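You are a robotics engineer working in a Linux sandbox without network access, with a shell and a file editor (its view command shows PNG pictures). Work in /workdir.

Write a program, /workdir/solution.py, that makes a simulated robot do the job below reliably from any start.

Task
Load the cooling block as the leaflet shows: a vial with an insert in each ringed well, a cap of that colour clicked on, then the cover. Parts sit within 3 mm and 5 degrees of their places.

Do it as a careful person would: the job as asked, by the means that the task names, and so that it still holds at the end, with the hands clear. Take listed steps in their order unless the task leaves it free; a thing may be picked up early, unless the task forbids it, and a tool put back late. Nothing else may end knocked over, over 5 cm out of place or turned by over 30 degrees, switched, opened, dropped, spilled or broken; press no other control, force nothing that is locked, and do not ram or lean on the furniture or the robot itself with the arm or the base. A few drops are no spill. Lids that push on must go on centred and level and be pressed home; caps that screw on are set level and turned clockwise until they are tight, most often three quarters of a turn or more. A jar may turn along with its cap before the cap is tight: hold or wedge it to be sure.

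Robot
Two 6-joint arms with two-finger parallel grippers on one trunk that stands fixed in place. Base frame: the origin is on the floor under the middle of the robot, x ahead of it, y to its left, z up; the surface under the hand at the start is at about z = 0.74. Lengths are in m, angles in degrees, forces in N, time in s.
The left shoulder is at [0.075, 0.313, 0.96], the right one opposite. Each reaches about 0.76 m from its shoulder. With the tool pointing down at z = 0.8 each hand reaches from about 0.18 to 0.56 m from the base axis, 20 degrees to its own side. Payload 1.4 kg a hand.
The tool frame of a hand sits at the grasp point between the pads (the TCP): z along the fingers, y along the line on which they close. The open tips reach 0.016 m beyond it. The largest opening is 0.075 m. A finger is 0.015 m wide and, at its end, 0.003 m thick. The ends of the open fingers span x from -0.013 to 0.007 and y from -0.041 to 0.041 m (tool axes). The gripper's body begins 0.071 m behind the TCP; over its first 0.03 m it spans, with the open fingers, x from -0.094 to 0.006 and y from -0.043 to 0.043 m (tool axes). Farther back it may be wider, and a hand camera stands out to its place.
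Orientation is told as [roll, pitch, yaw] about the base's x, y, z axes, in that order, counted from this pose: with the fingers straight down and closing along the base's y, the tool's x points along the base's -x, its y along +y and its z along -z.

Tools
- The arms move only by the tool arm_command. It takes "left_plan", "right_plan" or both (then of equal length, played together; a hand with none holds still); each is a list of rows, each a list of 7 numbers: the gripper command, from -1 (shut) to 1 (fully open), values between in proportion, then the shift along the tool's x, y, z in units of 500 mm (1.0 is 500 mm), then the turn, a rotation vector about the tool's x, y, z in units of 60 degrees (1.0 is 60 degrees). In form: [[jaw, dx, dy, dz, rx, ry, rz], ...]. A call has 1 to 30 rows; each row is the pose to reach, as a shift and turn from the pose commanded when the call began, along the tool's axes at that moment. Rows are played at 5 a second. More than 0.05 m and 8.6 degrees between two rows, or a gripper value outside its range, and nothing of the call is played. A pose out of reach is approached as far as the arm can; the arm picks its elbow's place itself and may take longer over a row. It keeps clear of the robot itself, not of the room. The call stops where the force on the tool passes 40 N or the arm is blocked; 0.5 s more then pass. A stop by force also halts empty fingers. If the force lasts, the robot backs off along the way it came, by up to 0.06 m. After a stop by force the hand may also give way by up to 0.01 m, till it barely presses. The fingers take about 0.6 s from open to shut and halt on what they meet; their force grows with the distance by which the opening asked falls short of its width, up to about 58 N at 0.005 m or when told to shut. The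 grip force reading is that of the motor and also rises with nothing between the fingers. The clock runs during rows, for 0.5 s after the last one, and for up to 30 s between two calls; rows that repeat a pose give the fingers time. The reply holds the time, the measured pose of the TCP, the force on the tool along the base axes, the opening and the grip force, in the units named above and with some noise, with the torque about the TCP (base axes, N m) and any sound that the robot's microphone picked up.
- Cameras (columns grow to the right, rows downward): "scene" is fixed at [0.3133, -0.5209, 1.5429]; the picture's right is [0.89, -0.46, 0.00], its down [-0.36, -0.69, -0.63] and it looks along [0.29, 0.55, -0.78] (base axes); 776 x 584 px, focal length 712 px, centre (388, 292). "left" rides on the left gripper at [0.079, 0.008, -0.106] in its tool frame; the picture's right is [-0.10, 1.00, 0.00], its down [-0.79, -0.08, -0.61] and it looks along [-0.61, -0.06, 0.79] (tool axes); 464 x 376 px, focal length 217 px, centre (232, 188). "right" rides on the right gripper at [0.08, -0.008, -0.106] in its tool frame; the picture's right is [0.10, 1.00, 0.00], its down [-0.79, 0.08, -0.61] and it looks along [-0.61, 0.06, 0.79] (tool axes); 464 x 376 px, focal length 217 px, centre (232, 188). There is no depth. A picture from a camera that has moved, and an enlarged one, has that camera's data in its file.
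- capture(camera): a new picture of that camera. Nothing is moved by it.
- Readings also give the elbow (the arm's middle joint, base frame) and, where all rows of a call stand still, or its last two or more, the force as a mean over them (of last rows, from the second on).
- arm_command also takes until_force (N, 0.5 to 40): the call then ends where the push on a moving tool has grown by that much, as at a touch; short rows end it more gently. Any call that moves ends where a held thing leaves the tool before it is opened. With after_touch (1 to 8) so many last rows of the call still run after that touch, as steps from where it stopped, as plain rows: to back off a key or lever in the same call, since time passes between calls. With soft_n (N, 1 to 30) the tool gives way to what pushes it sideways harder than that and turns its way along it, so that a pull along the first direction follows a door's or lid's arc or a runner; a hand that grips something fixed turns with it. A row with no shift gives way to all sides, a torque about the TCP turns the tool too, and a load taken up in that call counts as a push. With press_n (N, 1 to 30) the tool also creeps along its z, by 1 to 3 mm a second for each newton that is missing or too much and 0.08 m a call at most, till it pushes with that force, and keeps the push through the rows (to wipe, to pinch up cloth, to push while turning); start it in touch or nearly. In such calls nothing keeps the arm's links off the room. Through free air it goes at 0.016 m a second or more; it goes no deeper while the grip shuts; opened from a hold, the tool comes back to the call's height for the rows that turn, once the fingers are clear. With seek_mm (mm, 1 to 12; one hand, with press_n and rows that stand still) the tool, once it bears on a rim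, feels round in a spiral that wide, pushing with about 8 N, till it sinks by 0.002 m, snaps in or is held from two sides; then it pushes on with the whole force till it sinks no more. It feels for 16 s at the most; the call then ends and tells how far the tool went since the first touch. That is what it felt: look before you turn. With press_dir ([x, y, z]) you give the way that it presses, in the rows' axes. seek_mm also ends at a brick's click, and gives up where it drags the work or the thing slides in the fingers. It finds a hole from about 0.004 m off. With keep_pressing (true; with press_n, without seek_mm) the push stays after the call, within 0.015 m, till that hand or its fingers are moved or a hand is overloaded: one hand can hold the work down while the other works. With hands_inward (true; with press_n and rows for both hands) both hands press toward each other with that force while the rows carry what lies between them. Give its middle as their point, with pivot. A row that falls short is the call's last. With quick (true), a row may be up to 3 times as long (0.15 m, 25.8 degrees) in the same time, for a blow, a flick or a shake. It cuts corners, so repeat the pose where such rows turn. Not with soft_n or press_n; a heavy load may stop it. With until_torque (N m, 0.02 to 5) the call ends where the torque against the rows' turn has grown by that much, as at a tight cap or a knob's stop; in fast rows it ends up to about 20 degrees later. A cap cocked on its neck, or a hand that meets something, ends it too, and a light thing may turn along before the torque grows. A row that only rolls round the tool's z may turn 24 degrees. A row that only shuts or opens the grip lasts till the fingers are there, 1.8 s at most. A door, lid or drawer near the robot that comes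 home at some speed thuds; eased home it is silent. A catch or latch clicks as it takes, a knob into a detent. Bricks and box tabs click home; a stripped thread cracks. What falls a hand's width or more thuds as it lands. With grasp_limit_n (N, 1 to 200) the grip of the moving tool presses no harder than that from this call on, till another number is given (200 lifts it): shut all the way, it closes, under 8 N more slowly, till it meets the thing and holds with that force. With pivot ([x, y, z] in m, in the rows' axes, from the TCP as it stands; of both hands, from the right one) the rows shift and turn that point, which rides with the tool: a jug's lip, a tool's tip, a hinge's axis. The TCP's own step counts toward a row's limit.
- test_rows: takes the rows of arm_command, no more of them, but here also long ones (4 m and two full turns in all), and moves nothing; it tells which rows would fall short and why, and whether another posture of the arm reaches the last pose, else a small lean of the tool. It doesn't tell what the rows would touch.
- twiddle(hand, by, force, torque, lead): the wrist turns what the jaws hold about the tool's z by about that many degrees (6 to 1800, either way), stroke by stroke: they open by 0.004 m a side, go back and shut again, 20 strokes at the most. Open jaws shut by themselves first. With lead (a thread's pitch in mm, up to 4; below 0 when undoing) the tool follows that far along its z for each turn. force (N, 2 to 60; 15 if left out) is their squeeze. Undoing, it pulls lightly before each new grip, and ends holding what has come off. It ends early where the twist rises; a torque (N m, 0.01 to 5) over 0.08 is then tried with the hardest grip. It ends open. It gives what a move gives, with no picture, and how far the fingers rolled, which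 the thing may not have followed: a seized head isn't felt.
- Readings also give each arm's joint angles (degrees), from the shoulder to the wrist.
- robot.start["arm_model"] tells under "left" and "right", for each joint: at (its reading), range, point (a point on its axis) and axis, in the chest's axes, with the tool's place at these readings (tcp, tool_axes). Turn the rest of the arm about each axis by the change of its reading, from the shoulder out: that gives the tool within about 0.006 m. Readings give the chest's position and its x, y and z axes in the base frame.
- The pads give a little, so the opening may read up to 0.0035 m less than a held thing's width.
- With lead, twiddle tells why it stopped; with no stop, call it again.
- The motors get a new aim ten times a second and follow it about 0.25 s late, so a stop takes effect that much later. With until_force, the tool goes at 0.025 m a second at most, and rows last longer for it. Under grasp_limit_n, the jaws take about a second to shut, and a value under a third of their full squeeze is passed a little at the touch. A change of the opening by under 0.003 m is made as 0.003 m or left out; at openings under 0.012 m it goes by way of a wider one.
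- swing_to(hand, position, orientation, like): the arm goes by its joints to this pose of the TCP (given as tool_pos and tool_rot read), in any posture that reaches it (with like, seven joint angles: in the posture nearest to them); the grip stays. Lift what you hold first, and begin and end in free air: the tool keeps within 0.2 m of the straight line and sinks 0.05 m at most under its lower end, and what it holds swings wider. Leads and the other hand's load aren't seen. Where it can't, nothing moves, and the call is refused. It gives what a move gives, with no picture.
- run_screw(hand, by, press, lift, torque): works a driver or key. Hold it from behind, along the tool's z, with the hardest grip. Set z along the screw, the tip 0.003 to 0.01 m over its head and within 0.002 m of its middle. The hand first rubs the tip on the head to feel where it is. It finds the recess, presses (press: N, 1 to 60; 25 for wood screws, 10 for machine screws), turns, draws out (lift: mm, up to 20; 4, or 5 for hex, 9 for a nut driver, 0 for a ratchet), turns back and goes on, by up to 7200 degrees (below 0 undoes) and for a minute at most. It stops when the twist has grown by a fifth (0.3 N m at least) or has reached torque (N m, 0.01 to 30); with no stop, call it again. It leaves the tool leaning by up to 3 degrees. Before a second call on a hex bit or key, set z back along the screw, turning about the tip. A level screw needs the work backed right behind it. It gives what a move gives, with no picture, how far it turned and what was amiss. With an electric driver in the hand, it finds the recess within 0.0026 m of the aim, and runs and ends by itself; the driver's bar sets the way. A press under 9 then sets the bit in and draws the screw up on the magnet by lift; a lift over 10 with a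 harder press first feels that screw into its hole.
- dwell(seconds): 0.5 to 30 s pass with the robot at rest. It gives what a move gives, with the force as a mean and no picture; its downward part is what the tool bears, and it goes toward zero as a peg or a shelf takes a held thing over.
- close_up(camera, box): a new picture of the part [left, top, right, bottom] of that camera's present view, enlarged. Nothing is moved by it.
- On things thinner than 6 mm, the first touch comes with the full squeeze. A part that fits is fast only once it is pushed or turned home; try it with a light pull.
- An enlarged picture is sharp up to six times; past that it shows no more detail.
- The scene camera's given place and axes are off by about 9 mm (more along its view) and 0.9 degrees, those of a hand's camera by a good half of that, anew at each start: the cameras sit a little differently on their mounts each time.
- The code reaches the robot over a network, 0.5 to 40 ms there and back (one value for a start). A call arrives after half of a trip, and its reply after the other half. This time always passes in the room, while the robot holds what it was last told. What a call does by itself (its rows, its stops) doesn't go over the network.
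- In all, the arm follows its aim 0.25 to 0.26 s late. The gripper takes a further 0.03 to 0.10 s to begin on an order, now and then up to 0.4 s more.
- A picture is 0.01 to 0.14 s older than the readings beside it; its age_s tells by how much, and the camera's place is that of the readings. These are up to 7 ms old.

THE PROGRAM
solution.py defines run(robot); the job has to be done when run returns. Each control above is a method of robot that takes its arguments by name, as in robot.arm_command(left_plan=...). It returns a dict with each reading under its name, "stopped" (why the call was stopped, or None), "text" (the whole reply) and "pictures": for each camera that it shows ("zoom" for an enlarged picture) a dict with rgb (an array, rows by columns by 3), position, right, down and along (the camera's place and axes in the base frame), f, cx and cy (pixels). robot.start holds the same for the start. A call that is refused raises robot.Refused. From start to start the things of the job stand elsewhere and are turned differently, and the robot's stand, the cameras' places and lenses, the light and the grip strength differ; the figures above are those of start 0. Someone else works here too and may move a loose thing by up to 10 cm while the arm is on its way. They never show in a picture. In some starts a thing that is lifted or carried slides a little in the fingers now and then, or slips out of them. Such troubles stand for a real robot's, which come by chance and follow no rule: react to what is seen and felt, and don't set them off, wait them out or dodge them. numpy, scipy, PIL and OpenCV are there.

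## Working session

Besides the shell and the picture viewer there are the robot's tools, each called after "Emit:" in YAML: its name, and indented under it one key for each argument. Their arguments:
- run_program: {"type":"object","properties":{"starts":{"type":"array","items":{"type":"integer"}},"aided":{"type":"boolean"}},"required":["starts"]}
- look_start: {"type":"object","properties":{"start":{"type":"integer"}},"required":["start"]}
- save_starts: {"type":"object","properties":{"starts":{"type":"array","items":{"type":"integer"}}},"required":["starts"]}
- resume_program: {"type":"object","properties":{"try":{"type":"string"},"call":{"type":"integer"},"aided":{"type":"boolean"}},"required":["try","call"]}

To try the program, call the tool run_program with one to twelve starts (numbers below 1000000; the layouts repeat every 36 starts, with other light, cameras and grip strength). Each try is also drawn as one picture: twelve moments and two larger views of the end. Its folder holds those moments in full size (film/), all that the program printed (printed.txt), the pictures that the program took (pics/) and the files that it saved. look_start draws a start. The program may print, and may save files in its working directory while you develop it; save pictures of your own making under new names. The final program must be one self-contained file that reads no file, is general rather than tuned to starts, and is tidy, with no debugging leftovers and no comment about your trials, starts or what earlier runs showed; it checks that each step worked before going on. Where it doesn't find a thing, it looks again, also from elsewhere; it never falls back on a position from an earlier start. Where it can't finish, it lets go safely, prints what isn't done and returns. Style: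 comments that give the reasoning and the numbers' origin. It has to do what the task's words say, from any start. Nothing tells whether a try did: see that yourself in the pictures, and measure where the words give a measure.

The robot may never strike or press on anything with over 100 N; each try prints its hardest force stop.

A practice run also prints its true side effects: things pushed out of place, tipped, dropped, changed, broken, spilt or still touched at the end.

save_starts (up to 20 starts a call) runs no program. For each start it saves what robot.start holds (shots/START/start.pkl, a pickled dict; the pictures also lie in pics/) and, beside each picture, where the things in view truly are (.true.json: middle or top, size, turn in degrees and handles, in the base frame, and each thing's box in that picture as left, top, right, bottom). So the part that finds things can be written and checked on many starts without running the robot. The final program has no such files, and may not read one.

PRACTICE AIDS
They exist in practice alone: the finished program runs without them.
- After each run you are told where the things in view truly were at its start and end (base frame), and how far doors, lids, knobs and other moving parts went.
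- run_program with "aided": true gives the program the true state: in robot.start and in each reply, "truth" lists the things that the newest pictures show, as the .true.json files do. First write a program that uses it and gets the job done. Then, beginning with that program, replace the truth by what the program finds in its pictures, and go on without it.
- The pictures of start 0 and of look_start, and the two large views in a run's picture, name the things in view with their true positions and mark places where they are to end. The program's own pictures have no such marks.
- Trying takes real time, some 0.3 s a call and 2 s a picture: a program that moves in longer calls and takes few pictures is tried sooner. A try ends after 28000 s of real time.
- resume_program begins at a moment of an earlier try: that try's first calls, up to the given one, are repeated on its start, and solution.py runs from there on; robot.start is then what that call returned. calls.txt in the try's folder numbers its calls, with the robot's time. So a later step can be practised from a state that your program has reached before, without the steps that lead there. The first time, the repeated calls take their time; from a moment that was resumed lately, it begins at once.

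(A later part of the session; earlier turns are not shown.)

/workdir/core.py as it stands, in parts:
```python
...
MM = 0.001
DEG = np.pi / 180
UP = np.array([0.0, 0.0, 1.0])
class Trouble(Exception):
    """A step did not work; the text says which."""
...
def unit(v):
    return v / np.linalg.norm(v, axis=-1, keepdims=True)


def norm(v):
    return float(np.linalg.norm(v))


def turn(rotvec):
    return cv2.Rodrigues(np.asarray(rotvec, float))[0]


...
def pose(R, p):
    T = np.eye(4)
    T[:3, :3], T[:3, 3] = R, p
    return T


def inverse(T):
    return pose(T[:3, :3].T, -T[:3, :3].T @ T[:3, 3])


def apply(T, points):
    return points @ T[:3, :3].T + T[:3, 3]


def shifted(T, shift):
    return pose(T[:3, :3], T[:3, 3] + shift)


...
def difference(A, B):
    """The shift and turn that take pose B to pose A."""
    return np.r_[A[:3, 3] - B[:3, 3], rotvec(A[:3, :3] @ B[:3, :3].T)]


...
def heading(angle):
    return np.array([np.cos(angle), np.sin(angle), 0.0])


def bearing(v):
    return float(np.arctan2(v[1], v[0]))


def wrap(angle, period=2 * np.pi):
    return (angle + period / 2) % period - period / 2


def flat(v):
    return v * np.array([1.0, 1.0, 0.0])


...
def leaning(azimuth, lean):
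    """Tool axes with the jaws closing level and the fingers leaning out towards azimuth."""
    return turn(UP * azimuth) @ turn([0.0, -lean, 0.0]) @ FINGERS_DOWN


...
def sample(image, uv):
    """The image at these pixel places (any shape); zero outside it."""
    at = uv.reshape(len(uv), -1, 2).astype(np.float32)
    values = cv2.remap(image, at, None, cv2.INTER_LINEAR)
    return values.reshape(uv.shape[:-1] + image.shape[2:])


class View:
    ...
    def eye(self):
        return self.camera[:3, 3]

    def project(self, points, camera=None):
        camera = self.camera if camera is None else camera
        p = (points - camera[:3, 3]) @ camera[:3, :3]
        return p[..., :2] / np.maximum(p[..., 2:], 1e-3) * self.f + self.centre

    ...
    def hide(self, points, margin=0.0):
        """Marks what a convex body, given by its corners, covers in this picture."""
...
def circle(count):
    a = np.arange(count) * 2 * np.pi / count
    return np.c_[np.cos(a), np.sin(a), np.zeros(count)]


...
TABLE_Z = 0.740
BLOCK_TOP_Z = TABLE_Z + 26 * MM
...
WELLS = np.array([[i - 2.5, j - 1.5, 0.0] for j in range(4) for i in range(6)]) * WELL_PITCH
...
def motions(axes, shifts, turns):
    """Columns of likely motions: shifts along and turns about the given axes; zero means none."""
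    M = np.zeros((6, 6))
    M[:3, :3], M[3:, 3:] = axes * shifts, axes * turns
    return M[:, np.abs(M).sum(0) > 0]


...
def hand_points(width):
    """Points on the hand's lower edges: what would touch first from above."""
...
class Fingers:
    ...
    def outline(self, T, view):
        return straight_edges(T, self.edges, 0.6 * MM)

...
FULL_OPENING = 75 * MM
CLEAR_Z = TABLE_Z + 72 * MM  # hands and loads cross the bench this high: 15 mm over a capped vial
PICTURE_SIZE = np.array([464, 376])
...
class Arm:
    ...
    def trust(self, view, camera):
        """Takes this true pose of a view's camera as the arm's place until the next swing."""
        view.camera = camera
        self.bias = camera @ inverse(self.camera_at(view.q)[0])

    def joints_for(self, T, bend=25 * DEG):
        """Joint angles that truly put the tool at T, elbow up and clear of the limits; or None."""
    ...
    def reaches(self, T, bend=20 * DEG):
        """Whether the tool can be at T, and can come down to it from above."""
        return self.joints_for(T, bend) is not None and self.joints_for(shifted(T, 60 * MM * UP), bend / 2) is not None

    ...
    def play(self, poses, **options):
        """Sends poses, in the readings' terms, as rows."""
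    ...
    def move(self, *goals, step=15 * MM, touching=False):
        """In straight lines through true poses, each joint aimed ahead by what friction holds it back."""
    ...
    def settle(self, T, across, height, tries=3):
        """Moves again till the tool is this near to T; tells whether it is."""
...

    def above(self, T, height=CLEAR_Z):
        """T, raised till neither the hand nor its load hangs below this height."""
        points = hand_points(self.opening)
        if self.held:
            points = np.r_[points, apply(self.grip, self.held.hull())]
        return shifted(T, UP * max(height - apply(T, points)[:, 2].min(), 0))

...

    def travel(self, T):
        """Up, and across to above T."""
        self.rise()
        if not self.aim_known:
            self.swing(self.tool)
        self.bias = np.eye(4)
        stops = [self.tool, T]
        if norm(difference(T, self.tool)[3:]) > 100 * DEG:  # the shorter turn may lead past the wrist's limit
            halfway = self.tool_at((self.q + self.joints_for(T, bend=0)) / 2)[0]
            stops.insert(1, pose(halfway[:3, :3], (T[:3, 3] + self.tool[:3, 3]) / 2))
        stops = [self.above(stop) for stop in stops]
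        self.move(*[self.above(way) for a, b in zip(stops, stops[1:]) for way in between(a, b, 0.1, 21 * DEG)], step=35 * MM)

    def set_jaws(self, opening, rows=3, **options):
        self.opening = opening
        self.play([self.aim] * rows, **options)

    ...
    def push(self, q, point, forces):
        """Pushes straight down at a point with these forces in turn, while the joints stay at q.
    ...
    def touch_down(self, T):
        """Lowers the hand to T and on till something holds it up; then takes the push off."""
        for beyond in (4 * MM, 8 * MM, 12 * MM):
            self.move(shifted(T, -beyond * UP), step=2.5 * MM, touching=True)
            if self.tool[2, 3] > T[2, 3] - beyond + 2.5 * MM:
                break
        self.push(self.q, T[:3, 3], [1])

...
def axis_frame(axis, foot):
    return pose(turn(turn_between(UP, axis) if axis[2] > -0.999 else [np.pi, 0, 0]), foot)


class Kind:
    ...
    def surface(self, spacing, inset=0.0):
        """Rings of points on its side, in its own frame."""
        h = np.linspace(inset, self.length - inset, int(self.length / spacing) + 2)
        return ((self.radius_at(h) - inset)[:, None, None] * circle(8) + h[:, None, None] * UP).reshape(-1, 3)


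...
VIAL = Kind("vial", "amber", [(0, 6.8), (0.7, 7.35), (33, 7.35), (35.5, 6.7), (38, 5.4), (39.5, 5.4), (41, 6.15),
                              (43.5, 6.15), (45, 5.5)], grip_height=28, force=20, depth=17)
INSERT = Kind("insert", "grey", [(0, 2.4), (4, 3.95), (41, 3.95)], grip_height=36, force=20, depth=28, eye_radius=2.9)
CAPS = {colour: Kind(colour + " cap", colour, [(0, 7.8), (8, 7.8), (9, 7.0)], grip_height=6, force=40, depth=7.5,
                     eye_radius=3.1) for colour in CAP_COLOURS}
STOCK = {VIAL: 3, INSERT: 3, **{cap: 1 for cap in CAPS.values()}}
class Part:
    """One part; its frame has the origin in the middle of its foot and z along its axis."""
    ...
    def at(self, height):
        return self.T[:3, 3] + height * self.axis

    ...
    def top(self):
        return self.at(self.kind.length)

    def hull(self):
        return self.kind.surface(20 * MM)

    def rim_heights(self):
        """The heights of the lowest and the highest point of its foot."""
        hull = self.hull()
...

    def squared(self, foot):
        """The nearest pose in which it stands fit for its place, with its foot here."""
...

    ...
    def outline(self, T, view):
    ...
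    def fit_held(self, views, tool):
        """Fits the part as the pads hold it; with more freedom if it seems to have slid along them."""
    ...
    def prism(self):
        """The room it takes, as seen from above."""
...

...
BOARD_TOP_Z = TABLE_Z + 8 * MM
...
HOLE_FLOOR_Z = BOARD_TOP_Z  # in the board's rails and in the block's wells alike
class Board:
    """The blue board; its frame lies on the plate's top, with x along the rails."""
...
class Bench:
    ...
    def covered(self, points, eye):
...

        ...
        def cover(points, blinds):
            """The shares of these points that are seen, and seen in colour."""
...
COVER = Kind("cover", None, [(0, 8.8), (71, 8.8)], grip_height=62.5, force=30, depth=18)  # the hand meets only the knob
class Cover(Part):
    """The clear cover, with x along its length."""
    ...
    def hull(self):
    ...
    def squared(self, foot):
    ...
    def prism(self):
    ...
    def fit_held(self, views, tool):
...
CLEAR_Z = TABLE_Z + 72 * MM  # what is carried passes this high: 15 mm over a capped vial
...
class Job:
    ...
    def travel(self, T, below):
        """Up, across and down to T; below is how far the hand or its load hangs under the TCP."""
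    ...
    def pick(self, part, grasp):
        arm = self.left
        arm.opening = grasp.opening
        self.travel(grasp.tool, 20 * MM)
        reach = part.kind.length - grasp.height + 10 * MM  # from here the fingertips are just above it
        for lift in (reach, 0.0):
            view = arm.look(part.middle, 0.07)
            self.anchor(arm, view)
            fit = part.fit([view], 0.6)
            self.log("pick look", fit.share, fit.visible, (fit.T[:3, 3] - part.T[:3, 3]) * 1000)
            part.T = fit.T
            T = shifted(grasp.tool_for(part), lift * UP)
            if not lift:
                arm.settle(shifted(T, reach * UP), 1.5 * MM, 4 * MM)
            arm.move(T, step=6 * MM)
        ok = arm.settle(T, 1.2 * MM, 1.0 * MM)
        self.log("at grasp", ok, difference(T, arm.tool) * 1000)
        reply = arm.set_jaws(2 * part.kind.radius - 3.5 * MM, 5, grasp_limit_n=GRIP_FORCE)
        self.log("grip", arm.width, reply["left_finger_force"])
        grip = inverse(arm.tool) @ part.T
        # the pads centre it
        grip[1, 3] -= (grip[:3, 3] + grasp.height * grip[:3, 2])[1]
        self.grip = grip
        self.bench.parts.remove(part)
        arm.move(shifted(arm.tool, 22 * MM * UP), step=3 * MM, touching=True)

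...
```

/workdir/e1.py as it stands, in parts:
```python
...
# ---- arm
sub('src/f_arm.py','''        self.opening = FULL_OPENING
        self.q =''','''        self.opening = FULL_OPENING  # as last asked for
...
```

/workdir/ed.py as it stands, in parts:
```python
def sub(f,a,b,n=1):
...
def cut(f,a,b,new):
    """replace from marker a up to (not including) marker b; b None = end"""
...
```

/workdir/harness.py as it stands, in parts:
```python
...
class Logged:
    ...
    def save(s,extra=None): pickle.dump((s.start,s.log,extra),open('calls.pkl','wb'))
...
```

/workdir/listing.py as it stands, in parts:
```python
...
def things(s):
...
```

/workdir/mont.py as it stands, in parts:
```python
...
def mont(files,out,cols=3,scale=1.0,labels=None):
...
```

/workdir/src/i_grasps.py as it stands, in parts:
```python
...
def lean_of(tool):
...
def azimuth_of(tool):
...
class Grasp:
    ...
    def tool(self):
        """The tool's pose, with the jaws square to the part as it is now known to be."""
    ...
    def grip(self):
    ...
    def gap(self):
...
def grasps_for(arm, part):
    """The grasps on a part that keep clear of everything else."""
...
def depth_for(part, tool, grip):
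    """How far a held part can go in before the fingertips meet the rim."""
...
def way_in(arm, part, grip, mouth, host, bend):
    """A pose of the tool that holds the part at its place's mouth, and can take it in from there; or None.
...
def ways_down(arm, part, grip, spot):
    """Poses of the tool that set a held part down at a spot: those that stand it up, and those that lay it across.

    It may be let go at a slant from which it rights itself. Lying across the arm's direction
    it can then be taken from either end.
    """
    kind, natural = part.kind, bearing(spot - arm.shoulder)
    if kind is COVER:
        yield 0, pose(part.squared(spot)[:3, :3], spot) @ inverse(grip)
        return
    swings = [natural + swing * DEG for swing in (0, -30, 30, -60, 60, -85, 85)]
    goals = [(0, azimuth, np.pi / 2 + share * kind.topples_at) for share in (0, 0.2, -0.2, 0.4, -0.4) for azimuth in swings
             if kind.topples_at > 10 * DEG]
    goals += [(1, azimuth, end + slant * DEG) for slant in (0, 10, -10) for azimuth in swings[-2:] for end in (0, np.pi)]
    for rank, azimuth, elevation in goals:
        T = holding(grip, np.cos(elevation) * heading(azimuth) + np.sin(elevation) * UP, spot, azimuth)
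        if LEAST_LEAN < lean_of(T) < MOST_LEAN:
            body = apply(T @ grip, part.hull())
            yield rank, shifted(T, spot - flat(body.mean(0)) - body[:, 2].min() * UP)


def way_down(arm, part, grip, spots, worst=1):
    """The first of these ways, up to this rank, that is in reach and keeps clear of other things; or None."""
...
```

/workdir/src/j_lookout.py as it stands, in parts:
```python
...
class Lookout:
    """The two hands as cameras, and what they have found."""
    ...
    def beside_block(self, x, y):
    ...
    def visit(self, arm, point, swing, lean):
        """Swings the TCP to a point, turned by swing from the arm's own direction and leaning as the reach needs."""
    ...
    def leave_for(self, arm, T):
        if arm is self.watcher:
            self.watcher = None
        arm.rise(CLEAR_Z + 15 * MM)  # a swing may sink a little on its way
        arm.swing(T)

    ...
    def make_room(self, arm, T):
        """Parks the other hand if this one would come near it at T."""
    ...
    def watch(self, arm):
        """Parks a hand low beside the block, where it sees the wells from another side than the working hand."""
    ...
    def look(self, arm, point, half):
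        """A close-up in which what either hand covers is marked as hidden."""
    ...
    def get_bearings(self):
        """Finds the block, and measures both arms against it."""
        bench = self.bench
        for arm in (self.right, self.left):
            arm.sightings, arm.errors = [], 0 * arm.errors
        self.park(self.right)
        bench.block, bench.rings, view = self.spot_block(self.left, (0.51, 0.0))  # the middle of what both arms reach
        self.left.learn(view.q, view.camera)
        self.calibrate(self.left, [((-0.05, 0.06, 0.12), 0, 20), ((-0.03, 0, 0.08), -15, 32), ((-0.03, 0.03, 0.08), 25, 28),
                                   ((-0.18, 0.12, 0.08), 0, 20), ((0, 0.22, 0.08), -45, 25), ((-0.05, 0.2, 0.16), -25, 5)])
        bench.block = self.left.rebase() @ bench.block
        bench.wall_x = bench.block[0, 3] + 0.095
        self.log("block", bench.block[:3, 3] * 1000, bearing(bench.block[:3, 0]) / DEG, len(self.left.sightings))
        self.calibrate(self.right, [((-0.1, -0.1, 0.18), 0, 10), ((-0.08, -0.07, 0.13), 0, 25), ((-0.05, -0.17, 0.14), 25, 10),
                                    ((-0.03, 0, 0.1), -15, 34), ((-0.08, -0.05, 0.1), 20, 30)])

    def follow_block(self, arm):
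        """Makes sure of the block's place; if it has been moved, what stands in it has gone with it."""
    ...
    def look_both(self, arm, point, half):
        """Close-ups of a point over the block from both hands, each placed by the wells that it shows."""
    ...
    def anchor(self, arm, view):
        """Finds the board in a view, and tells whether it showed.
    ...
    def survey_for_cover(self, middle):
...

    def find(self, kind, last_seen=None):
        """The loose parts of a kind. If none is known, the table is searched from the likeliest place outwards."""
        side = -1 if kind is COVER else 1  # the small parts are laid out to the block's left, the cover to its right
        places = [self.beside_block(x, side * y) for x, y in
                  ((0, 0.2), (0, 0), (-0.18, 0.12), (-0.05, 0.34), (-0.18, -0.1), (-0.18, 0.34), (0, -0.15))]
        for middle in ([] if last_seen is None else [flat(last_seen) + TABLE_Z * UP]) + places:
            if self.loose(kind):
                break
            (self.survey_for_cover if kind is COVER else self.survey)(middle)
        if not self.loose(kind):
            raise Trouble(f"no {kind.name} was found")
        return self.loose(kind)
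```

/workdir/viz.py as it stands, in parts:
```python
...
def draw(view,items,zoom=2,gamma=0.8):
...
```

```bash
cd /workdir && cat > src/k_job.py <<'E'

# ---------------------------------------------------------------- the job

ATTEMPTS = 8  # at each step


def shows_insert(view, vial):
    """Whether the pale rim of an insert shows just inside a vial's mouth; an empty one is all amber."""
    rim = 3.3 * MM * circle(36)
    rim = rim[rim @ (view.eye - vial.top) < 0]  # its far side isn't hidden by the glass
    points = vial.top + rim[:, None] - np.linspace(0, 3 * MM, 7)[:, None] * UP
    pale = sample(view.rgb, view.project(points)).min(2).max(1)
    glass = sample(view.rgb, view.project(apply(vial.T, vial.kind.surface(3 * MM, 3 * MM)[-48:]))).min(1)
    return np.median(pale), np.median(glass)


class Job(Lookout):
    """The left hand loads the small parts and the right one the cover, while the other hand's camera watches."""

    def __init__(self, robot):
        super().__init__(robot)
        self.last_seen = None  # where a part went missing or was put down
        self.snapped = set()

    # -- taking and putting down

    def hide_nearer(self, view, part):
        for other in self.bench.parts:
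            if other.kind is not COVER and norm(other.middle - view.eye) < norm(part.middle - view.eye) - 12 * MM:
                view.hide(apply(other.T, other.hull()), 0.5 * MM)

    def lose(self, part, why):
        self.last_seen = part.middle
        if part in self.bench.parts:
            self.bench.parts.remove(part)
        raise Trouble(why)

    def look_at(self, arm, part):
        """Finds a part again from the hand above it."""
        view = self.look(arm, part.middle, 0.11 if part.kind is COVER else 0.07)
        anchored = part.kind is not COVER and self.anchor(arm, view)
        self.hide_nearer(view, part)
        first = part.T
        for loose in (0.7, 2.5, 0.7):
            fit = part.fit([view], loose, (0.5 if anchored else 2.5) * MM * max(loose, 1))
            part.T = fit.T
            if fit.share > 0.7 and loose < 1:
                break
        self.log("look", part.kind.name, anchored, fit.share, fit.visible, difference(fit.T, first) * 1000)
        if fit.share < 0.55:
            part.T = first
            self.lose(part, "it isn't where it was")
        if part.kind is not COVER:  # it rests where it did, so a change of height is the arm's error
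            lift = (first[2, 3] - part.T[2, 3] + part.kind.length / 2 * (first[2, 2] - part.T[2, 2])) * UP
            part.T = shifted(part.T, lift)
            arm.trust(view, shifted(view.camera, lift))

    def pick(self, arm, grasp):
        part, kind = grasp.part, grasp.part.kind
        self.log("== pick", kind.name, "az", azimuth_of(grasp.tool) / DEG, "lean", lean_of(grasp.tool) / DEG, grasp.opening,
                 grasp.pad * 1000, "gap", grasp.gap() * 1000, "cost", grasp.cost)
        self.make_room(arm, grasp.tool)
        arm.opening = grasp.opening
        arm.travel(grasp.tool)
        arm.move(arm.above(grasp.tool, max(part.top[2] + 20 * MM, CLEAR_Z))) if kind is COVER else None
        self.look_at(arm, part)
        hover = arm.above(grasp.tool, max(part.top[2], part.prism().top) + 5 * MM)
        arm.move(shifted(hover, (arm.tool[2, 3] - hover[2, 3]) * UP), hover, step=8 * MM)
        self.look_at(arm, part)
        if grasp.gap() < -1.5 * MM:
            raise Trouble("there is less room round it than it seemed")
        arm.settle(shifted(grasp.tool, (hover[2, 3] - grasp.tool[2, 3]) * UP), 1.5 * MM, 4 * MM)
        arm.move(grasp.tool, step=6 * MM, touching=True)
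        if arm.tool[2, 3] > grasp.tool[2, 3] + 5 * MM:
            self.lose(part, "the fingers met something on the way down")
        arm.settle(grasp.tool, 1.2 * MM, 1.0 * MM, tries=2)
        self.log("at grasp", difference(grasp.tool, arm.tool) * 1000)
        # The grip on anything as thin as an insert ignores the limit, so it is eased by asking for less.
        arm.set_jaws(2 * kind.radius - (2.7 if kind is INSERT else 4.5) * MM, 6, grasp_limit_n=kind.force)
        self.log("grip", arm.width * 1000)
        if not arm.gripping or arm.width > 2 * kind.radius + 2 * MM:
            self.lose(part, "the jaws didn't close on it")
        arm.held, arm.grip = part, inverse(arm.tool) @ part.T
        arm.grip[1, 3] -= apply(arm.grip, kind.grip_height * UP)[1]  # the pads have centred it
        self.bench.parts.remove(part)
        arm.move(shifted(arm.tool, 22 * MM * UP), step=3 * MM, touching=True)  # slowly out of its hole

    def let_go(self, arm):
        part, arm.held = arm.held, None
        self.last_seen = apply(arm.tool @ arm.grip, part.kind.length / 2 * UP)
        arm.set_jaws(2 * part.kind.radius + 10 * MM)
        arm.move(shifted(arm.tool, 30 * MM * UP), step=6 * MM)

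    def spots(self, arm):
        """Places on the free mat between the robot and the block."""
        side = np.sign(arm.shoulder[1])
        return [np.array([x, self.bench.block[1, 3] + side * y, TABLE_Z]) for x, y in ((0.33, 0.12), (0.29, 0.08), (0.31, -0.02))]

    def set_down(self, arm):
        """Puts the held part on the mat, so that it can be taken in a better way."""
        T = way_down(arm, arm.held, arm.grip, self.spots(arm))
        if T is None:  # then just as it is held
            spot = self.spots(arm)[0]
            T = pose(leaning(bearing(spot - arm.shoulder), lean_of(arm.tool)), spot)
            T = arm.above(T, TABLE_Z)
        self.log("set down", T[:3, 3] * 1000, "az", azimuth_of(T) / DEG, "lean", lean_of(T) / DEG, (T @ arm.grip)[:3, 2])
        self.make_room(arm, T)
        arm.travel(T)
        arm.move(shifted(T, 8 * MM * UP), step=8 * MM)
        arm.touch_down(T)
        self.log("down", difference(arm.tool, T) * 1000)
        self.let_go(arm)

    def fetch(self, arm, kind, mouth, host):
        """Takes a part so that it can go into its place; one that lies badly for that goes by way of the mat."""
        for _ in range(4):
            parts, self.last_seen = self.find(kind, self.last_seen), None
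            grasps = sorted((grasp for part in parts for grasp in grasps_for(arm, part)), key=lambda grasp: grasp.cost)
            direct = next((g for bend in (34 * DEG, 16 * DEG) for g in grasps
                           if way_in(arm, g.part, g.grip, mouth, host, bend) is not None and arm.reaches(g.tool)), None)
            if direct:
                return self.pick(arm, direct)
            relay = next((g for worst in (0, 1) for g in grasps
                          if arm.reaches(g.tool) and way_down(arm, g.part, g.grip, self.spots(arm), worst) is not None), None)
            if not relay:
                self.lose(parts[0], "there is no way to take it")
            self.pick(arm, relay)
            self.set_down(arm)
        raise Trouble("it couldn't be taken the right way up")

    # -- putting in

    def measure(self, arm, mouth, host):
        """Finds the held part, and the vial that it goes to, from both hands."""
        part = arm.held
        if not arm.gripping:
            raise Trouble("it has left the hand")
        part.T = arm.tool @ arm.grip
        apart = norm(part.at(0) - mouth)
        views = self.look_both(arm, (mouth + part.at(part.kind.grip_height / 2)) / 2,
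                               0.11 if part.kind is COVER else 0.042 + apart / 2)
        part.T = arm.tool @ arm.grip
        for view in views:
            self.hide_nearer(view, part)
        fit = part.fit_held(views, arm.tool)
        self.log("held", fit.shares, fit.visible, difference(inverse(arm.tool) @ fit.T, arm.grip) * 1000)
        if fit.share < 0.5:
            raise Trouble("it doesn't show in the hand as it should")
        part.T, arm.grip = fit.T, inverse(arm.tool) @ fit.T
        if host and part.at(0)[2] > mouth[2] - 2 * MM:  # a vial has some play in its well
            for view in views:
                view.hide(apply(part.T, part.hull()))
            freedom = motions(np.eye(3), [0.3 * MM, 0.3 * MM, 0], [1 * DEG, 1 * DEG, 0])
            host.T = host.squared(host.at(0))
            fit = fit_outline(host, host.T, views, freedom, host.at(9 * MM), 2 * MM)
            self.log("vial", fit.shares, fit.visible, difference(fit.T, host.T) * 1000)
            if fit.share < 0.35:
                raise Trouble("the vial doesn't show in its well")
            host.T = fit.T

    def tool_to_put(self, arm, foot):
        return arm.held.squared(foot) @ inverse(arm.grip)

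    def guide(self, arm, mouth, host):
        """Brings the held part's foot past the rim of its place.

        The arm comes to rest about 0.7 mm off however often it is corrected, which is more than the
        parts' play. So it tries: aimed 6 mm past the rim it presses with a few newtons at most, and
        the pictures tell whether the part went in.
        """
        part = arm.held
        for k in range(20):
            self.measure(arm, mouth, host)
            mouth = host.top if host else mouth
            low, high = np.array(part.rim_heights()) - mouth[2]
            off = norm(flat(part.at(0) - mouth))
            self.log("error", (part.at(0) - mouth) * 1000, "turn", difference(part.T, part.squared(mouth))[3:] / DEG, arm.force)
            if high < -2.5 * MM and off < 3.5 * MM:
                self.log("in after", k)
                return mouth
            over, touch, inside = (self.tool_to_put(arm, mouth + z * MM * UP) for z in (3, 1, -6))
            if low < 0.5 * MM:
                arm.move(shifted(arm.tool, (3 * MM - low) * UP), over, step=2 * MM)
            if off < 2.2 * MM and low < 7 * MM:
                arm.move(touch, inside, step=1.5 * MM, touching=True)
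            elif low > 7 * MM:
                arm.move(shifted(over, (low - 3 * MM) * UP), over, step=6 * MM)
            elif low >= 0.5 * MM:
                arm.move(over, step=3 * MM)
        raise Trouble("it doesn't go in")

    def press_home(self, arm, host):
        """Pushes the held cap on, a little harder each time, till it is heard or seen to snap."""
        q, point, arm.heard = arm.q, arm.held.top, ""
        for force in (6, 12, 16, 20, 23, 26, 30):
            arm.push(q, point, [force - 2, force])
            self.log("push", force, arm.heard, arm.force)
            if "snap" in arm.heard:
                break
        else:
            self.measure(arm, host.top, host)
        home = "snap" in arm.heard or arm.held.at(0)[2] < host.top[2] - 7.4 * MM  # a loose cap stops at 7 mm
        if home:
            self.snapped.add(arm.held.kind)
        arm.push(arm.q, point, [force / 2, 0])
        if not home:
            raise Trouble("it didn't snap on")

    def deliver(self, arm, mouth, host):
        part = arm.held
        self.watch(self.other(arm))
        ways = (way_in(arm, part, arm.grip, mouth, host, bend) for bend in (34 * DEG, 12 * DEG))
        T = next((T for T in ways if T is not None), None)
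        if T is None:
            raise Trouble("as it is held it can't be put in")
        self.log("way in: az", azimuth_of(T) / DEG, "lean", lean_of(T) / DEG)
        arm.travel(T)
        mouth = self.guide(arm, mouth, host)
        home = self.tool_to_put(arm, mouth - depth_for(part, arm.tool, arm.grip) * UP)
        if part.kind in CAPS.values():
            self.press_home(arm, host)
        elif part.kind is COVER:
            arm.touch_down(home)
        else:
            arm.move(home, step=3 * MM, touching=True)
        self.log("down", ((arm.tool @ arm.grip)[:3, 3] - mouth) * 1000, arm.force)
        self.let_go(arm)

    # -- checking

    def place_of(self, kind, colour):
        """The middle of the rim that a part goes past, and the vial whose rim that is."""
        if kind is COVER:
            return self.bench.block[:3, 3], None
        if kind is VIAL:
            return apply(self.bench.block, WELLS[self.bench.rings[colour]]), None
        return self.loaded[colour][0].top, self.loaded[colour][0]

    def confirm(self, arm, kind, colour):
        """Looks whether a part sits in its place, and notes it if so."""
        bench = self.bench
        mouth, host = self.place_of(kind, colour)
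        if kind is COVER:
            part = Cover(shifted(bench.block, -kind.depth * UP), bench)
        else:  # a vial stands on its well's floor, an insert on its vial's; a cap's skirt reaches down over the neck
            sunk = {VIAL: mouth[2] - HOLE_FLOOR_Z, INSERT: 42.5 * MM}.get(kind, kind.depth)
            part = Part(kind, axis_frame(host.axis if host else UP, mouth - sunk * (host.axis if host else UP)), bench)
        views = self.look_both(arm, part.at(kind.length - 12 * MM), 0.11 if kind is COVER else 0.045)
        if kind is INSERT:
            self.log("insert shows", shows_insert(views[0], host))
            seen = True
        else:
            for view in views:
                self.hide_nearer(view, part)
            fit = part.fit(views, 0.5, 0.7 * MM)
            off = difference(fit.T, part.T)
            self.log("placed", fit.shares, fit.visible, off * 1000)
            if kind is VIAL:
                self.log("empty shows", shows_insert(views[0], Part(kind, fit.T, bench)))
            seen = fit.share > 0.55 and norm(off[:2]) < 2.5 * MM and abs(off[2]) < 2 * MM and norm(off[3:]) < 3 * DEG
            if seen and host and kind not in self.snapped:  # it only lies on the vial: it must be taken again
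                bench.parts = [other for other in bench.parts if other.kind is not kind] + [Part(kind, fit.T, bench)]
                return False
        if seen:
            bench.parts = [other for other in bench.parts if other.kind is not kind or norm(other.middle - part.middle) > 10 * MM]
            bench.parts.append(part)
            self.loaded.setdefault(colour, []).append(part)
            self.last_seen = None
        return seen

    def recover(self, arm, kind, colour, put_down):
        """Brings the hand into free air after a mishap; tells whether the part has got to its place even so."""
        if arm.held and (not arm.gripping or arm.held.kind in self.snapped):
            self.let_go(arm)
        elif not arm.held:
            arm.set_jaws(max(arm.width + 4 * MM, 2 * kind.radius + 6 * MM))
        arm.rise()
        self.follow_block(self.other(arm))
        if arm.held:
            if put_down:
                self.set_down(arm)
            return False
        mouth = self.place_of(kind, colour)[0]
        return self.visit(arm, flat(mouth) + (CLEAR_Z + 30 * MM) * UP, 0, 28) and self.confirm(arm, kind, colour)

    def complete(self, name, kind, colour=None):
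        """One step of the leaflet, tried till it shows as done."""
        arm = self.right if kind is COVER else self.left
        for attempt in range(ATTEMPTS):
            try:
                if attempt and self.recover(arm, kind, colour, put_down=attempt % 2 == 0):
                    return
                if not arm.held:
                    self.fetch(arm, kind, *self.place_of(kind, colour))
                self.deliver(arm, *self.place_of(kind, colour))
                if self.confirm(arm, kind, colour):
                    return
                print(f"{name}: it doesn't show in its place")
            except (Trouble, self.robot.Refused) as trouble:
                print(f"{name}: {trouble}")
                self.log("TROUBLE", name, trouble)
        raise Trouble(f"{ATTEMPTS} attempts failed")

    def prepare(self):
        for attempt in range(3):
            try:
                self.get_bearings()
                break
            except (Trouble, self.robot.Refused) as trouble:
                print(f"measuring: {trouble}")
        else:
            raise Trouble("the block couldn't be measured")
        self.survey_for_cover(self.beside_block(0, -0.2))
        self.watch(self.right)

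    def finish(self):
        """Puts down what a hand still holds, and takes both hands away."""
        for arm in (self.right, self.left):
            for step in ([self.set_down] if arm.held else []) + [self.park]:
                try:
                    step(arm)
                except (Trouble, self.robot.Refused) as trouble:
                    print(f"clearing the {arm.side} hand: {trouble}")

    def steps(self):
        """The leaflet's order: all vials, all inserts, all caps, the cover. The well farthest from the left hand comes first."""
        colours = ("yellow", "green", "red")
        return ([(f"the vial in the {colour} well", VIAL, colour) for colour in colours] +
                [(f"the insert in the {colour} well", INSERT, colour) for colour in colours] +
                [(f"the {colour} cap", CAPS[colour], colour) for colour in colours] + [("the cover", COVER, None)])


def run(robot):
    job = Job(robot)
    to_do = job.steps()
    try:
        job.prepare()
        while to_do:
            job.complete(*to_do[0])
            to_do.pop(0)
    except (Trouble, robot.Refused) as trouble:
        print(f"Stopped: {trouble}. Not done: {'; '.join(step[0] for step in to_do)}.")
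    job.finish()
    if not to_do:
        print("The block is loaded and covered.")
E
cat > e4.py <<'E'
from ed import sub,cut
cut('src/j_lookout.py','    def find(self',None,'''    def find(self, kind, last_seen=None):
        """The loose parts of a kind. While one is missing, the table is searched from the likeliest place outwards."""
        side = -1 if kind is COVER else 1  # the small parts are laid out to the block's left, the cover to its right
        places = [self.beside_block(x, side * y) for x, y in
                  ((0, 0.2), (0, 0.02), (-0.18, 0.12), (-0.04, 0.17), (-0.05, 0.34), (-0.18, -0.1), (-0.18, 0.34), (0, -0.15))]
        for middle in ([] if last_seen is None else [flat(last_seen) + TABLE_Z * UP]) + places:
            if sum(part.kind is kind for part in self.bench.parts) >= STOCK.get(kind, 1):
                break
            (self.survey_for_cover if kind is COVER else self.survey)(middle)
        if not self.loose(kind):
            raise Trouble(f"no {kind.name} was found")
        return self.loose(kind)
''')
sub('src/j_lookout.py','''        bench = self.bench
        self.watcher = None
        self.watch(arm)''','''        bench = self.bench
        self.watch(arm)''')
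sub('src/i_grasps.py','''        yield 0, pose(part.squared(spot)[:3, :3], spot) @ inverse(grip)
        return''','''        for half in (0, np.pi):
            yield 0, part.squared(spot) @ pose(turn(UP * half), 0 * UP) @ inverse(grip)
        return''')
sub('src/k_job.py','''        arm.move(arm.above(grasp.tool, max(part.top[2] + 20 * MM, CLEAR_Z))) if kind is COVER else None
''','')
sub('src/f_arm.py','''CLEAR_Z = TABLE_Z + 72 * MM  # hands and loads cross the bench this high: 15 mm over a capped vial''','''CLEAR_Z = TABLE_Z + 72 * MM  # loads cross the bench this high: 15 mm over a capped vial
KNOB_CLEAR_Z = TABLE_Z + 92 * MM  # and the hands this high, 10 mm over the cover's knob''')
cut('src/f_arm.py','    def above(','    def travel','''    def hanging(self, T):
        """The heights of the lowest points of the hand, and of its load, with the tool at T."""
        load = apply(T @ self.grip, self.held.hull())[:, 2].min() if self.held else np.inf
        return np.array([apply(T, hand_points(self.opening))[:, 2].min(), load])

    def above(self, T, heights=(KNOB_CLEAR_Z, CLEAR_Z)):
        """T, raised till neither the hand nor its load hangs below these heights."""
        return shifted(T, UP * max((heights - self.hanging(T)).max(), 0))

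    def rise(self):
        """Straight up into free air."""
        T = self.above(self.tool)
        if T[2, 3] > self.tool[2, 3] + 4 * MM:
            self.move(T, step=8 * MM)

''')
sub('src/j_lookout.py','arm.rise(CLEAR_Z + 15 * MM)  # a swing may sink a little on its way','arm.rise()')
E
python e4.py; ./build.sh
cat > dev.py <<'E'
"""dev wrapper: logging, overlays, checkpoints"""
import traceback,time,os,re,pickle,copyreg,builtins
import numpy as np,cv2
import core,harness,viz
np.set_printoptions(precision=2,suppress=True,linewidth=200)
KINDS={k.name:k for k in [*core.STOCK,core.COVER,core.KNOB]}
def kind(n): return KINDS[n]
copyreg.pickle(core.Kind,lambda k:(kind,(k.name,)))
def fmt(a):
    if isinstance(a,(float,np.floating)): return f'{a:.3g}' if abs(a)<1 else f'{a:.1f}'
    return re.sub(r'np.float\d+\(([-\d.e]+)\)',lambda m:f'{float(m.group(1)):.3g}',str(a))
def hook(robot,out='.'):
    f=open(out+'/log.txt','w')
    def log(self,*a): print(f'[{getattr(robot,"n",0)}]',*map(fmt,a),file=f,flush=True)
    core.Lookout.log=log
    if not hasattr(core,'_fo'): core._fo=core.fit_outline; core._cf=core.Cover.fit
    os.makedirs(out+'/fits',exist_ok=True); cnt=[0]
    def show(shape,fit,views):
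        ims=[viz.draw(v,[(shape.outline(fit.T,v)[0],(0,255,255))],1.5) for v in views]; cnt[0]+=1
        cv2.imwrite(f'{out}/fits/{getattr(robot,"n",0):04d}_{cnt[0]:03d}.jpg',np.hstack(ims)[...,::-1],[cv2.IMWRITE_JPEG_QUALITY,80])
    def fit_outline(shape,T,views,*a,**k):
        fit=core._fo(shape,T,views,*a,**k)
        if len(views)<=2 and not isinstance(shape,(core.Board,core.Cover)): show(shape,fit,views)
        return fit
    def cfit(self,views,*a,**k):
        fit=core._cf(self,views,*a,**k); show(self,fit,views); return fit
    core.fit_outline=fit_outline; core.Cover.fit=cfit
    return f
def bind(job,r):
    job.robot=job.left.robot=job.right.robot=r
def dump(job,r,k):
    bind(job,None); pickle.dump((job,k),open(f'ck_{k}_{r.n}.pkl','wb')); bind(job,r)
def run(robot,ck=None,steps=None,then=None):
    r=harness.Logged(robot); f=hook(r); t0=time.time(); job=None
    try:
        if ck:
            job,k0=pickle.load(open(ck,'rb')); bind(job,r); r.n=int(ck.split('_')[-1][:-4])
        else:
            job=core.Job(r); job.prepare(); k0=0
        if then: then(job,r)
        for k,step in enumerate(job.steps()):
            if k<k0 or (steps is not None and k not in steps): continue
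            dump(job,r,k); job.log('#### step',k,step[0],round(time.time()-t0)); job.complete(*step)
        print('done',r.n,round(time.time()-t0))
    except Exception: print(traceback.format_exc()[-500:]); traceback.print_exc(file=f)
    finally:
        try:
            if job: job.finish()
        except Exception: print(traceback.format_exc()[-300:])
        r.save(); f.close()
E
cat > solution.py <<'E'
import sys; sys.path.insert(0,'/workdir')
from dev import run
E
python -c "import dev"; python -m pyflakes core.py 2>/dev/null | head
```

```text
(no output)
```

```bash
cd /workdir && cat > t17.py <<'E'
import pickle,sys,time
from core import *
from listing import things
np.set_printoptions(precision=2,suppress=True,linewidth=200)
class R: pass
def setup(s):
    r=R(); r.start=pickle.load(open(f'shots/{s}/start.pkl','rb')); job=Job(r); b=job.bench
    T=things(s); get=lambda n:[t for t in T if t['name']==n]
    if not get('vial board') or not get('vial cooling block'): return None
    k=get('vial cooling block')[0]; b.block=pose(turn(UP*k['yaw']*DEG),[*k['centre'][:2],BLOCK_TOP_Z]); b.rings=dict(red=0,yellow=14,green=4); b.wall_x=b.block[0,3]+.095
    k=get('vial board')[0]; b.board=Board(pose(turn(UP*k['yaw']*DEG),[*k['centre'][:2],BOARD_TOP_Z]))
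    for t in T:
        n=t['name']; kind={'amber vial':VIAL,'vial insert':INSERT}.get(n) or (CAPS[n.split()[0]] if 'snap' in n else None)
        if kind:
            axis=UP if t['tilt']<20 else heading(t['yaw']*DEG)
            c=np.array(t['centre']); c[2]=(0.748+kind.length/2) if t['tilt']<20 else TABLE_Z+kind.radius
            b.parts.append(Part(kind,axis_frame(axis,c-axis*kind.length/2),b))
        if n=='clear block cover': b.parts.append(Cover(pose(turn(UP*t['yaw']*DEG),np.array(t['centre'])-0.0355*UP),b))
    return job
def simulate(job,name,kind,colour,out):
    arm=job.right if kind is COVER else job.left; b=job.bench
    def pick(arm,g):
        out.append(f"{kind.name[:3]}:sw{wrap(azimuth_of(g.tool)-bearing(g.part.middle-arm.shoulder))/DEG:.0f},l{lean_of(g.tool)/DEG:.0f},g{g.gap()*1000:.1f}")
        arm.held,arm.grip=g.part,g.grip; b.parts.remove(g.part)
    def set_down(arm):
        T=way_down(arm,arm.held,arm.grip,job.spots(arm)); p=arm.held; P=T@arm.grip; a=P[:3,2]
        out.append(f"->down(sw{wrap(azimuth_of(T)-bearing(T[:3,3]-arm.shoulder))/DEG:.0f},l{lean_of(T)/DEG:.0f},az{a[2]:.2f})")
        m=flat(apply(P,p.kind.length/2*UP))
        if kind is COVER: p.T=P
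        elif a[2]>.7: p.T=pose(np.eye(3),m+TABLE_Z*UP)
        else: a=unit(flat(a)); p.T=axis_frame(a,m+(TABLE_Z+kind.radius)*UP-a*kind.length/2)
        b.parts.append(p); arm.held=None
    job.pick,job.set_down=pick,set_down; job.find=lambda k,l:job.loose(k)
    mouth,host=job.place_of(kind,colour)
    job.fetch(arm,kind,mouth,host)
    T=next(T for T in (way_in(arm,arm.held,arm.grip,mouth,host,x*DEG) for x in (34,12)) if T is not None)
    out[-1]+=f">{wrap(azimuth_of(T)-bearing(mouth-arm.shoulder))/DEG:.0f},{lean_of(T)/DEG:.0f},b{arm.joints_for(T,0)[2]/DEG-14:.0f}"
    p=arm.held; arm.held=None; p.T=pose(np.eye(3),mouth-{VIAL:.018,INSERT:.0425}.get(kind,.0075)*UP); b.parts.append(p); job.loaded.setdefault(colour,[]).append(p)
if __name__=='__main__':
  for s in map(int,sys.argv[1:]) if len(sys.argv)>1 else range(36):
    job=setup(s)
    if not job: continue
    out=[]; t=time.time()
    for step in job.steps():
        try: simulate(job,*step,out)
        except Exception as e: out.append(f'FAIL {step[0]} {e!r}'); break
    print(s,round(time.time()-t),' '.join(out),flush=True)
E
export OMP_NUM_THREADS=1; python t17.py 0 1 5 10 11 13 29 30 35 2>&1
```

```text
0 7 via:sw0,l32,g14.6>5,32,b35 via:sw0,l32,g10.2>5,32,b40 via:sw20,l28,g5.0>5,28,b56 ins:sw0,l36,g27.0>5,36,b42 ins:sw0,l32,g26.1>5,32,b35 ins:sw0,l28,g22.2>5,28,b53 yel:sw0,l32,g3.2>5,32,b34 gre:sw0,l32,g7.2>5,32,b38 red:sw0,l24,g4.3>5,24,b47 cov:sw-30,l28,g68.7>40,28,b48
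1 4 via:sw0,l28,g17.6>5,28,b63 via:sw0,l28,g16.3>5,28,b66 via:sw13,l28,g7.8 ->down(sw-85,l28,az0.00) via:sw-85,l-42,g11.9>5,48,b109 ins:sw0,l28,g27.6>5,28,b59 ins:sw0,l28,g26.7>5,28,b62 ins:sw0,l28,g25.7>5,28,b80 yel:sw0,l24,g4.3>5,24,b54 gre:sw0,l24,g4.3>5,24,b58 red:sw0,l24,g4.3>5,24,b76 cov:sw-10,l28,g102.5>41,28,b56
5 4 via:sw0,l28,g14.8>5,28,b63 via:sw0,l28,g14.4>5,28,b66 via:sw8,l28,g7.3 ->down(sw-85,l28,az-0.00) via:sw-85,l-42,g11.9>5,48,b109 ins:sw0,l28,g25.0>5,28,b59 ins:sw0,l28,g24.5>5,28,b62 ins:sw0,l28,g24.9>5,28,b80 yel:sw0,l24,g4.3>5,24,b54 gre:sw0,l24,g4.3>5,24,b58 red:sw0,l24,g4.3>5,24,b76 cov:sw10,l28,g107.9>-42,28,b56
10 7 via:sw0,l32,g14.6>5,32,b35 via:sw0,l32,g25.8>5,32,b40 via:sw31,l28,g7.3 ->down(sw-85,l28,az-0.00) via:sw-85,l-42,g11.9>5,48,b89 ins:sw0,l36,g27.4>5,36,b43 ins:sw0,l32,g22.1>5,32,b35 ins:sw0,l28,g22.2>5,28,b53 yel:sw0,l32,g3.2>5,32,b35 gre:sw0,l32,g7.2>5,32,b38 red:sw20,l24,g4.3>5,24,b47 cov:sw-20,l28,g106.6>41,28,b47
11 5 via:sw0,l32,g13.8>5,32,b40 via:sw10,l32,g4.8>5,32,b40 via:sw20,l28,g5.3>5,28,b60 ins:sw0,l32,g24.3>5,32,b36 ins:sw0,l32,g23.5>5,32,b36 ins:sw0,l28,g23.7>5,28,b57 yel:sw0,l32,g7.2>5,32,b38 gre:sw0,l32,g7.2>5,32,b38 red:sw0,l24,g4.3>5,24,b51 cov:sw0,l28,g73.3>-4,28,b82
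13 5 via:sw0,l32,g14.1>5,32,b40 via:sw0,l32,g12.4>5,32,b40 via:sw0,l28,g14.2>5,28,b60 ins:sw0,l32,g24.5>5,32,b36 ins:sw0,l32,g23.2>5,32,b36 ins:sw0,l28,g22.2>5,28,b57 yel:sw0,l32,g7.2>5,32,b38 gre:sw20,l32,g1.7>5,32,b38 red:sw20,l24,g4.2>5,24,b51 cov:sw0,l28,g105.0>4,28,b82
29 4 via:sw0,l28,g18.6>5,28,b64 via:sw0,l28,g19.2>5,28,b71 via:sw0,l28,g17.3>5,28,b83 ins:sw0,l28,g28.0>5,28,b61 ins:sw0,l28,g28.6>5,28,b68 ins:sw0,l28,g27.3>5,28,b80 yel:sw0,l24,g4.3>5,24,b56 gre:sw0,l24,g4.3>5,24,b64 red:sw0,l24,g4.3>5,24,b76 cov:sw-40,l40,g68.5>23,40,b37
30 4 via:sw0,l28,g17.4>5,28,b64 via:sw0,l28,g16.7>5,28,b71 via:sw0,l28,g16.3>5,28,b83 ins:sw0,l28,g28.2>5,28,b61 ins:sw0,l28,g26.3>5,28,b68 ins:sw0,l28,g25.5>5,28,b80 yel:sw0,l24,g4.3>5,24,b56 gre:sw0,l24,g4.3>5,24,b64 red:sw0,l24,g4.3>5,24,b76 cov:sw-70,l40,g60.0>17,40,b40
35 3 via:sw0,l28,g15.8>5,28,b62 via:sw0,l28,g16.3>5,28,b66 via:sw0,l28,g15.2>5,28,b83 ins:sw0,l28,g26.9>5,28,b59 ins:sw0,l28,g25.3>5,28,b62 ins:sw0,l28,g25.2>5,28,b80 FAIL the yellow cap Trouble('there is no way to take it')
```

```bash
cd /workdir && ls runs/010_start35/pics | head -30; python - <<'E'
from listing import things
for t in things(35):
    if 'cap' in t['name'] or 'vial board' in t['name']: print(t)
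import glob
from mont import mont
fs=sorted(glob.glob('runs/010_start35/pics/*zoom*.png'))
print(len(fs)); mont(fs[-6:],'v/m.png',3,1.0)
E
```

```text
000_left.json
000_left.png
000_right.json
000_right.png
000_scene.json
000_scene.png
004_zoom.json
004_zoom.png
005_zoom.json
005_zoom.png
006_zoom.json
006_zoom.png
007_zoom.json
007_zoom.png
011_zoom.json
011_zoom.png
012_zoom.json
012_zoom.png
015_zoom.json
015_zoom.png
016_zoom.json
016_zoom.png
019_zoom.json
019_zoom.png
020_zoom.json
020_zoom.png
021_zoom.json
021_zoom.png
025_zoom.json
025_zoom.png
{'name': 'red snap cap', 'centre': [0.449, 0.133, 0.752], 'size': [0.016, 0.016, 0.009], 'yaw': -86.0, 'tilt': 0, 'foot_top_z': [0.748, 0.757], 'box': [316, 206, 326, 217]}
{'name': 'yellow snap cap', 'centre': [0.438, 0.255, 0.748], 'size': [0.016, 0.016, 0.009], 'yaw': -177.0, 'tilt': 90, 'foot_top_z': [0.737, 0.759], 'box': [262, 169, 271, 179]}
{'name': 'green snap cap', 'centre': [0.446, 0.178, 0.752], 'size': [0.016, 0.016, 0.009], 'yaw': -86.0, 'tilt': 0, 'foot_top_z': [0.748, 0.757], 'box': [296, 191, 306, 202]}
{'name': 'vial board', 'centre': [0.494, 0.181, 0.752], 'size': [0.136, 0.132, 0.024], 'yaw': -86.0, 'tilt': 0, 'foot_top_z': [0.74, 0.764], 'box': [265, 130, 373, 229]}
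17
```

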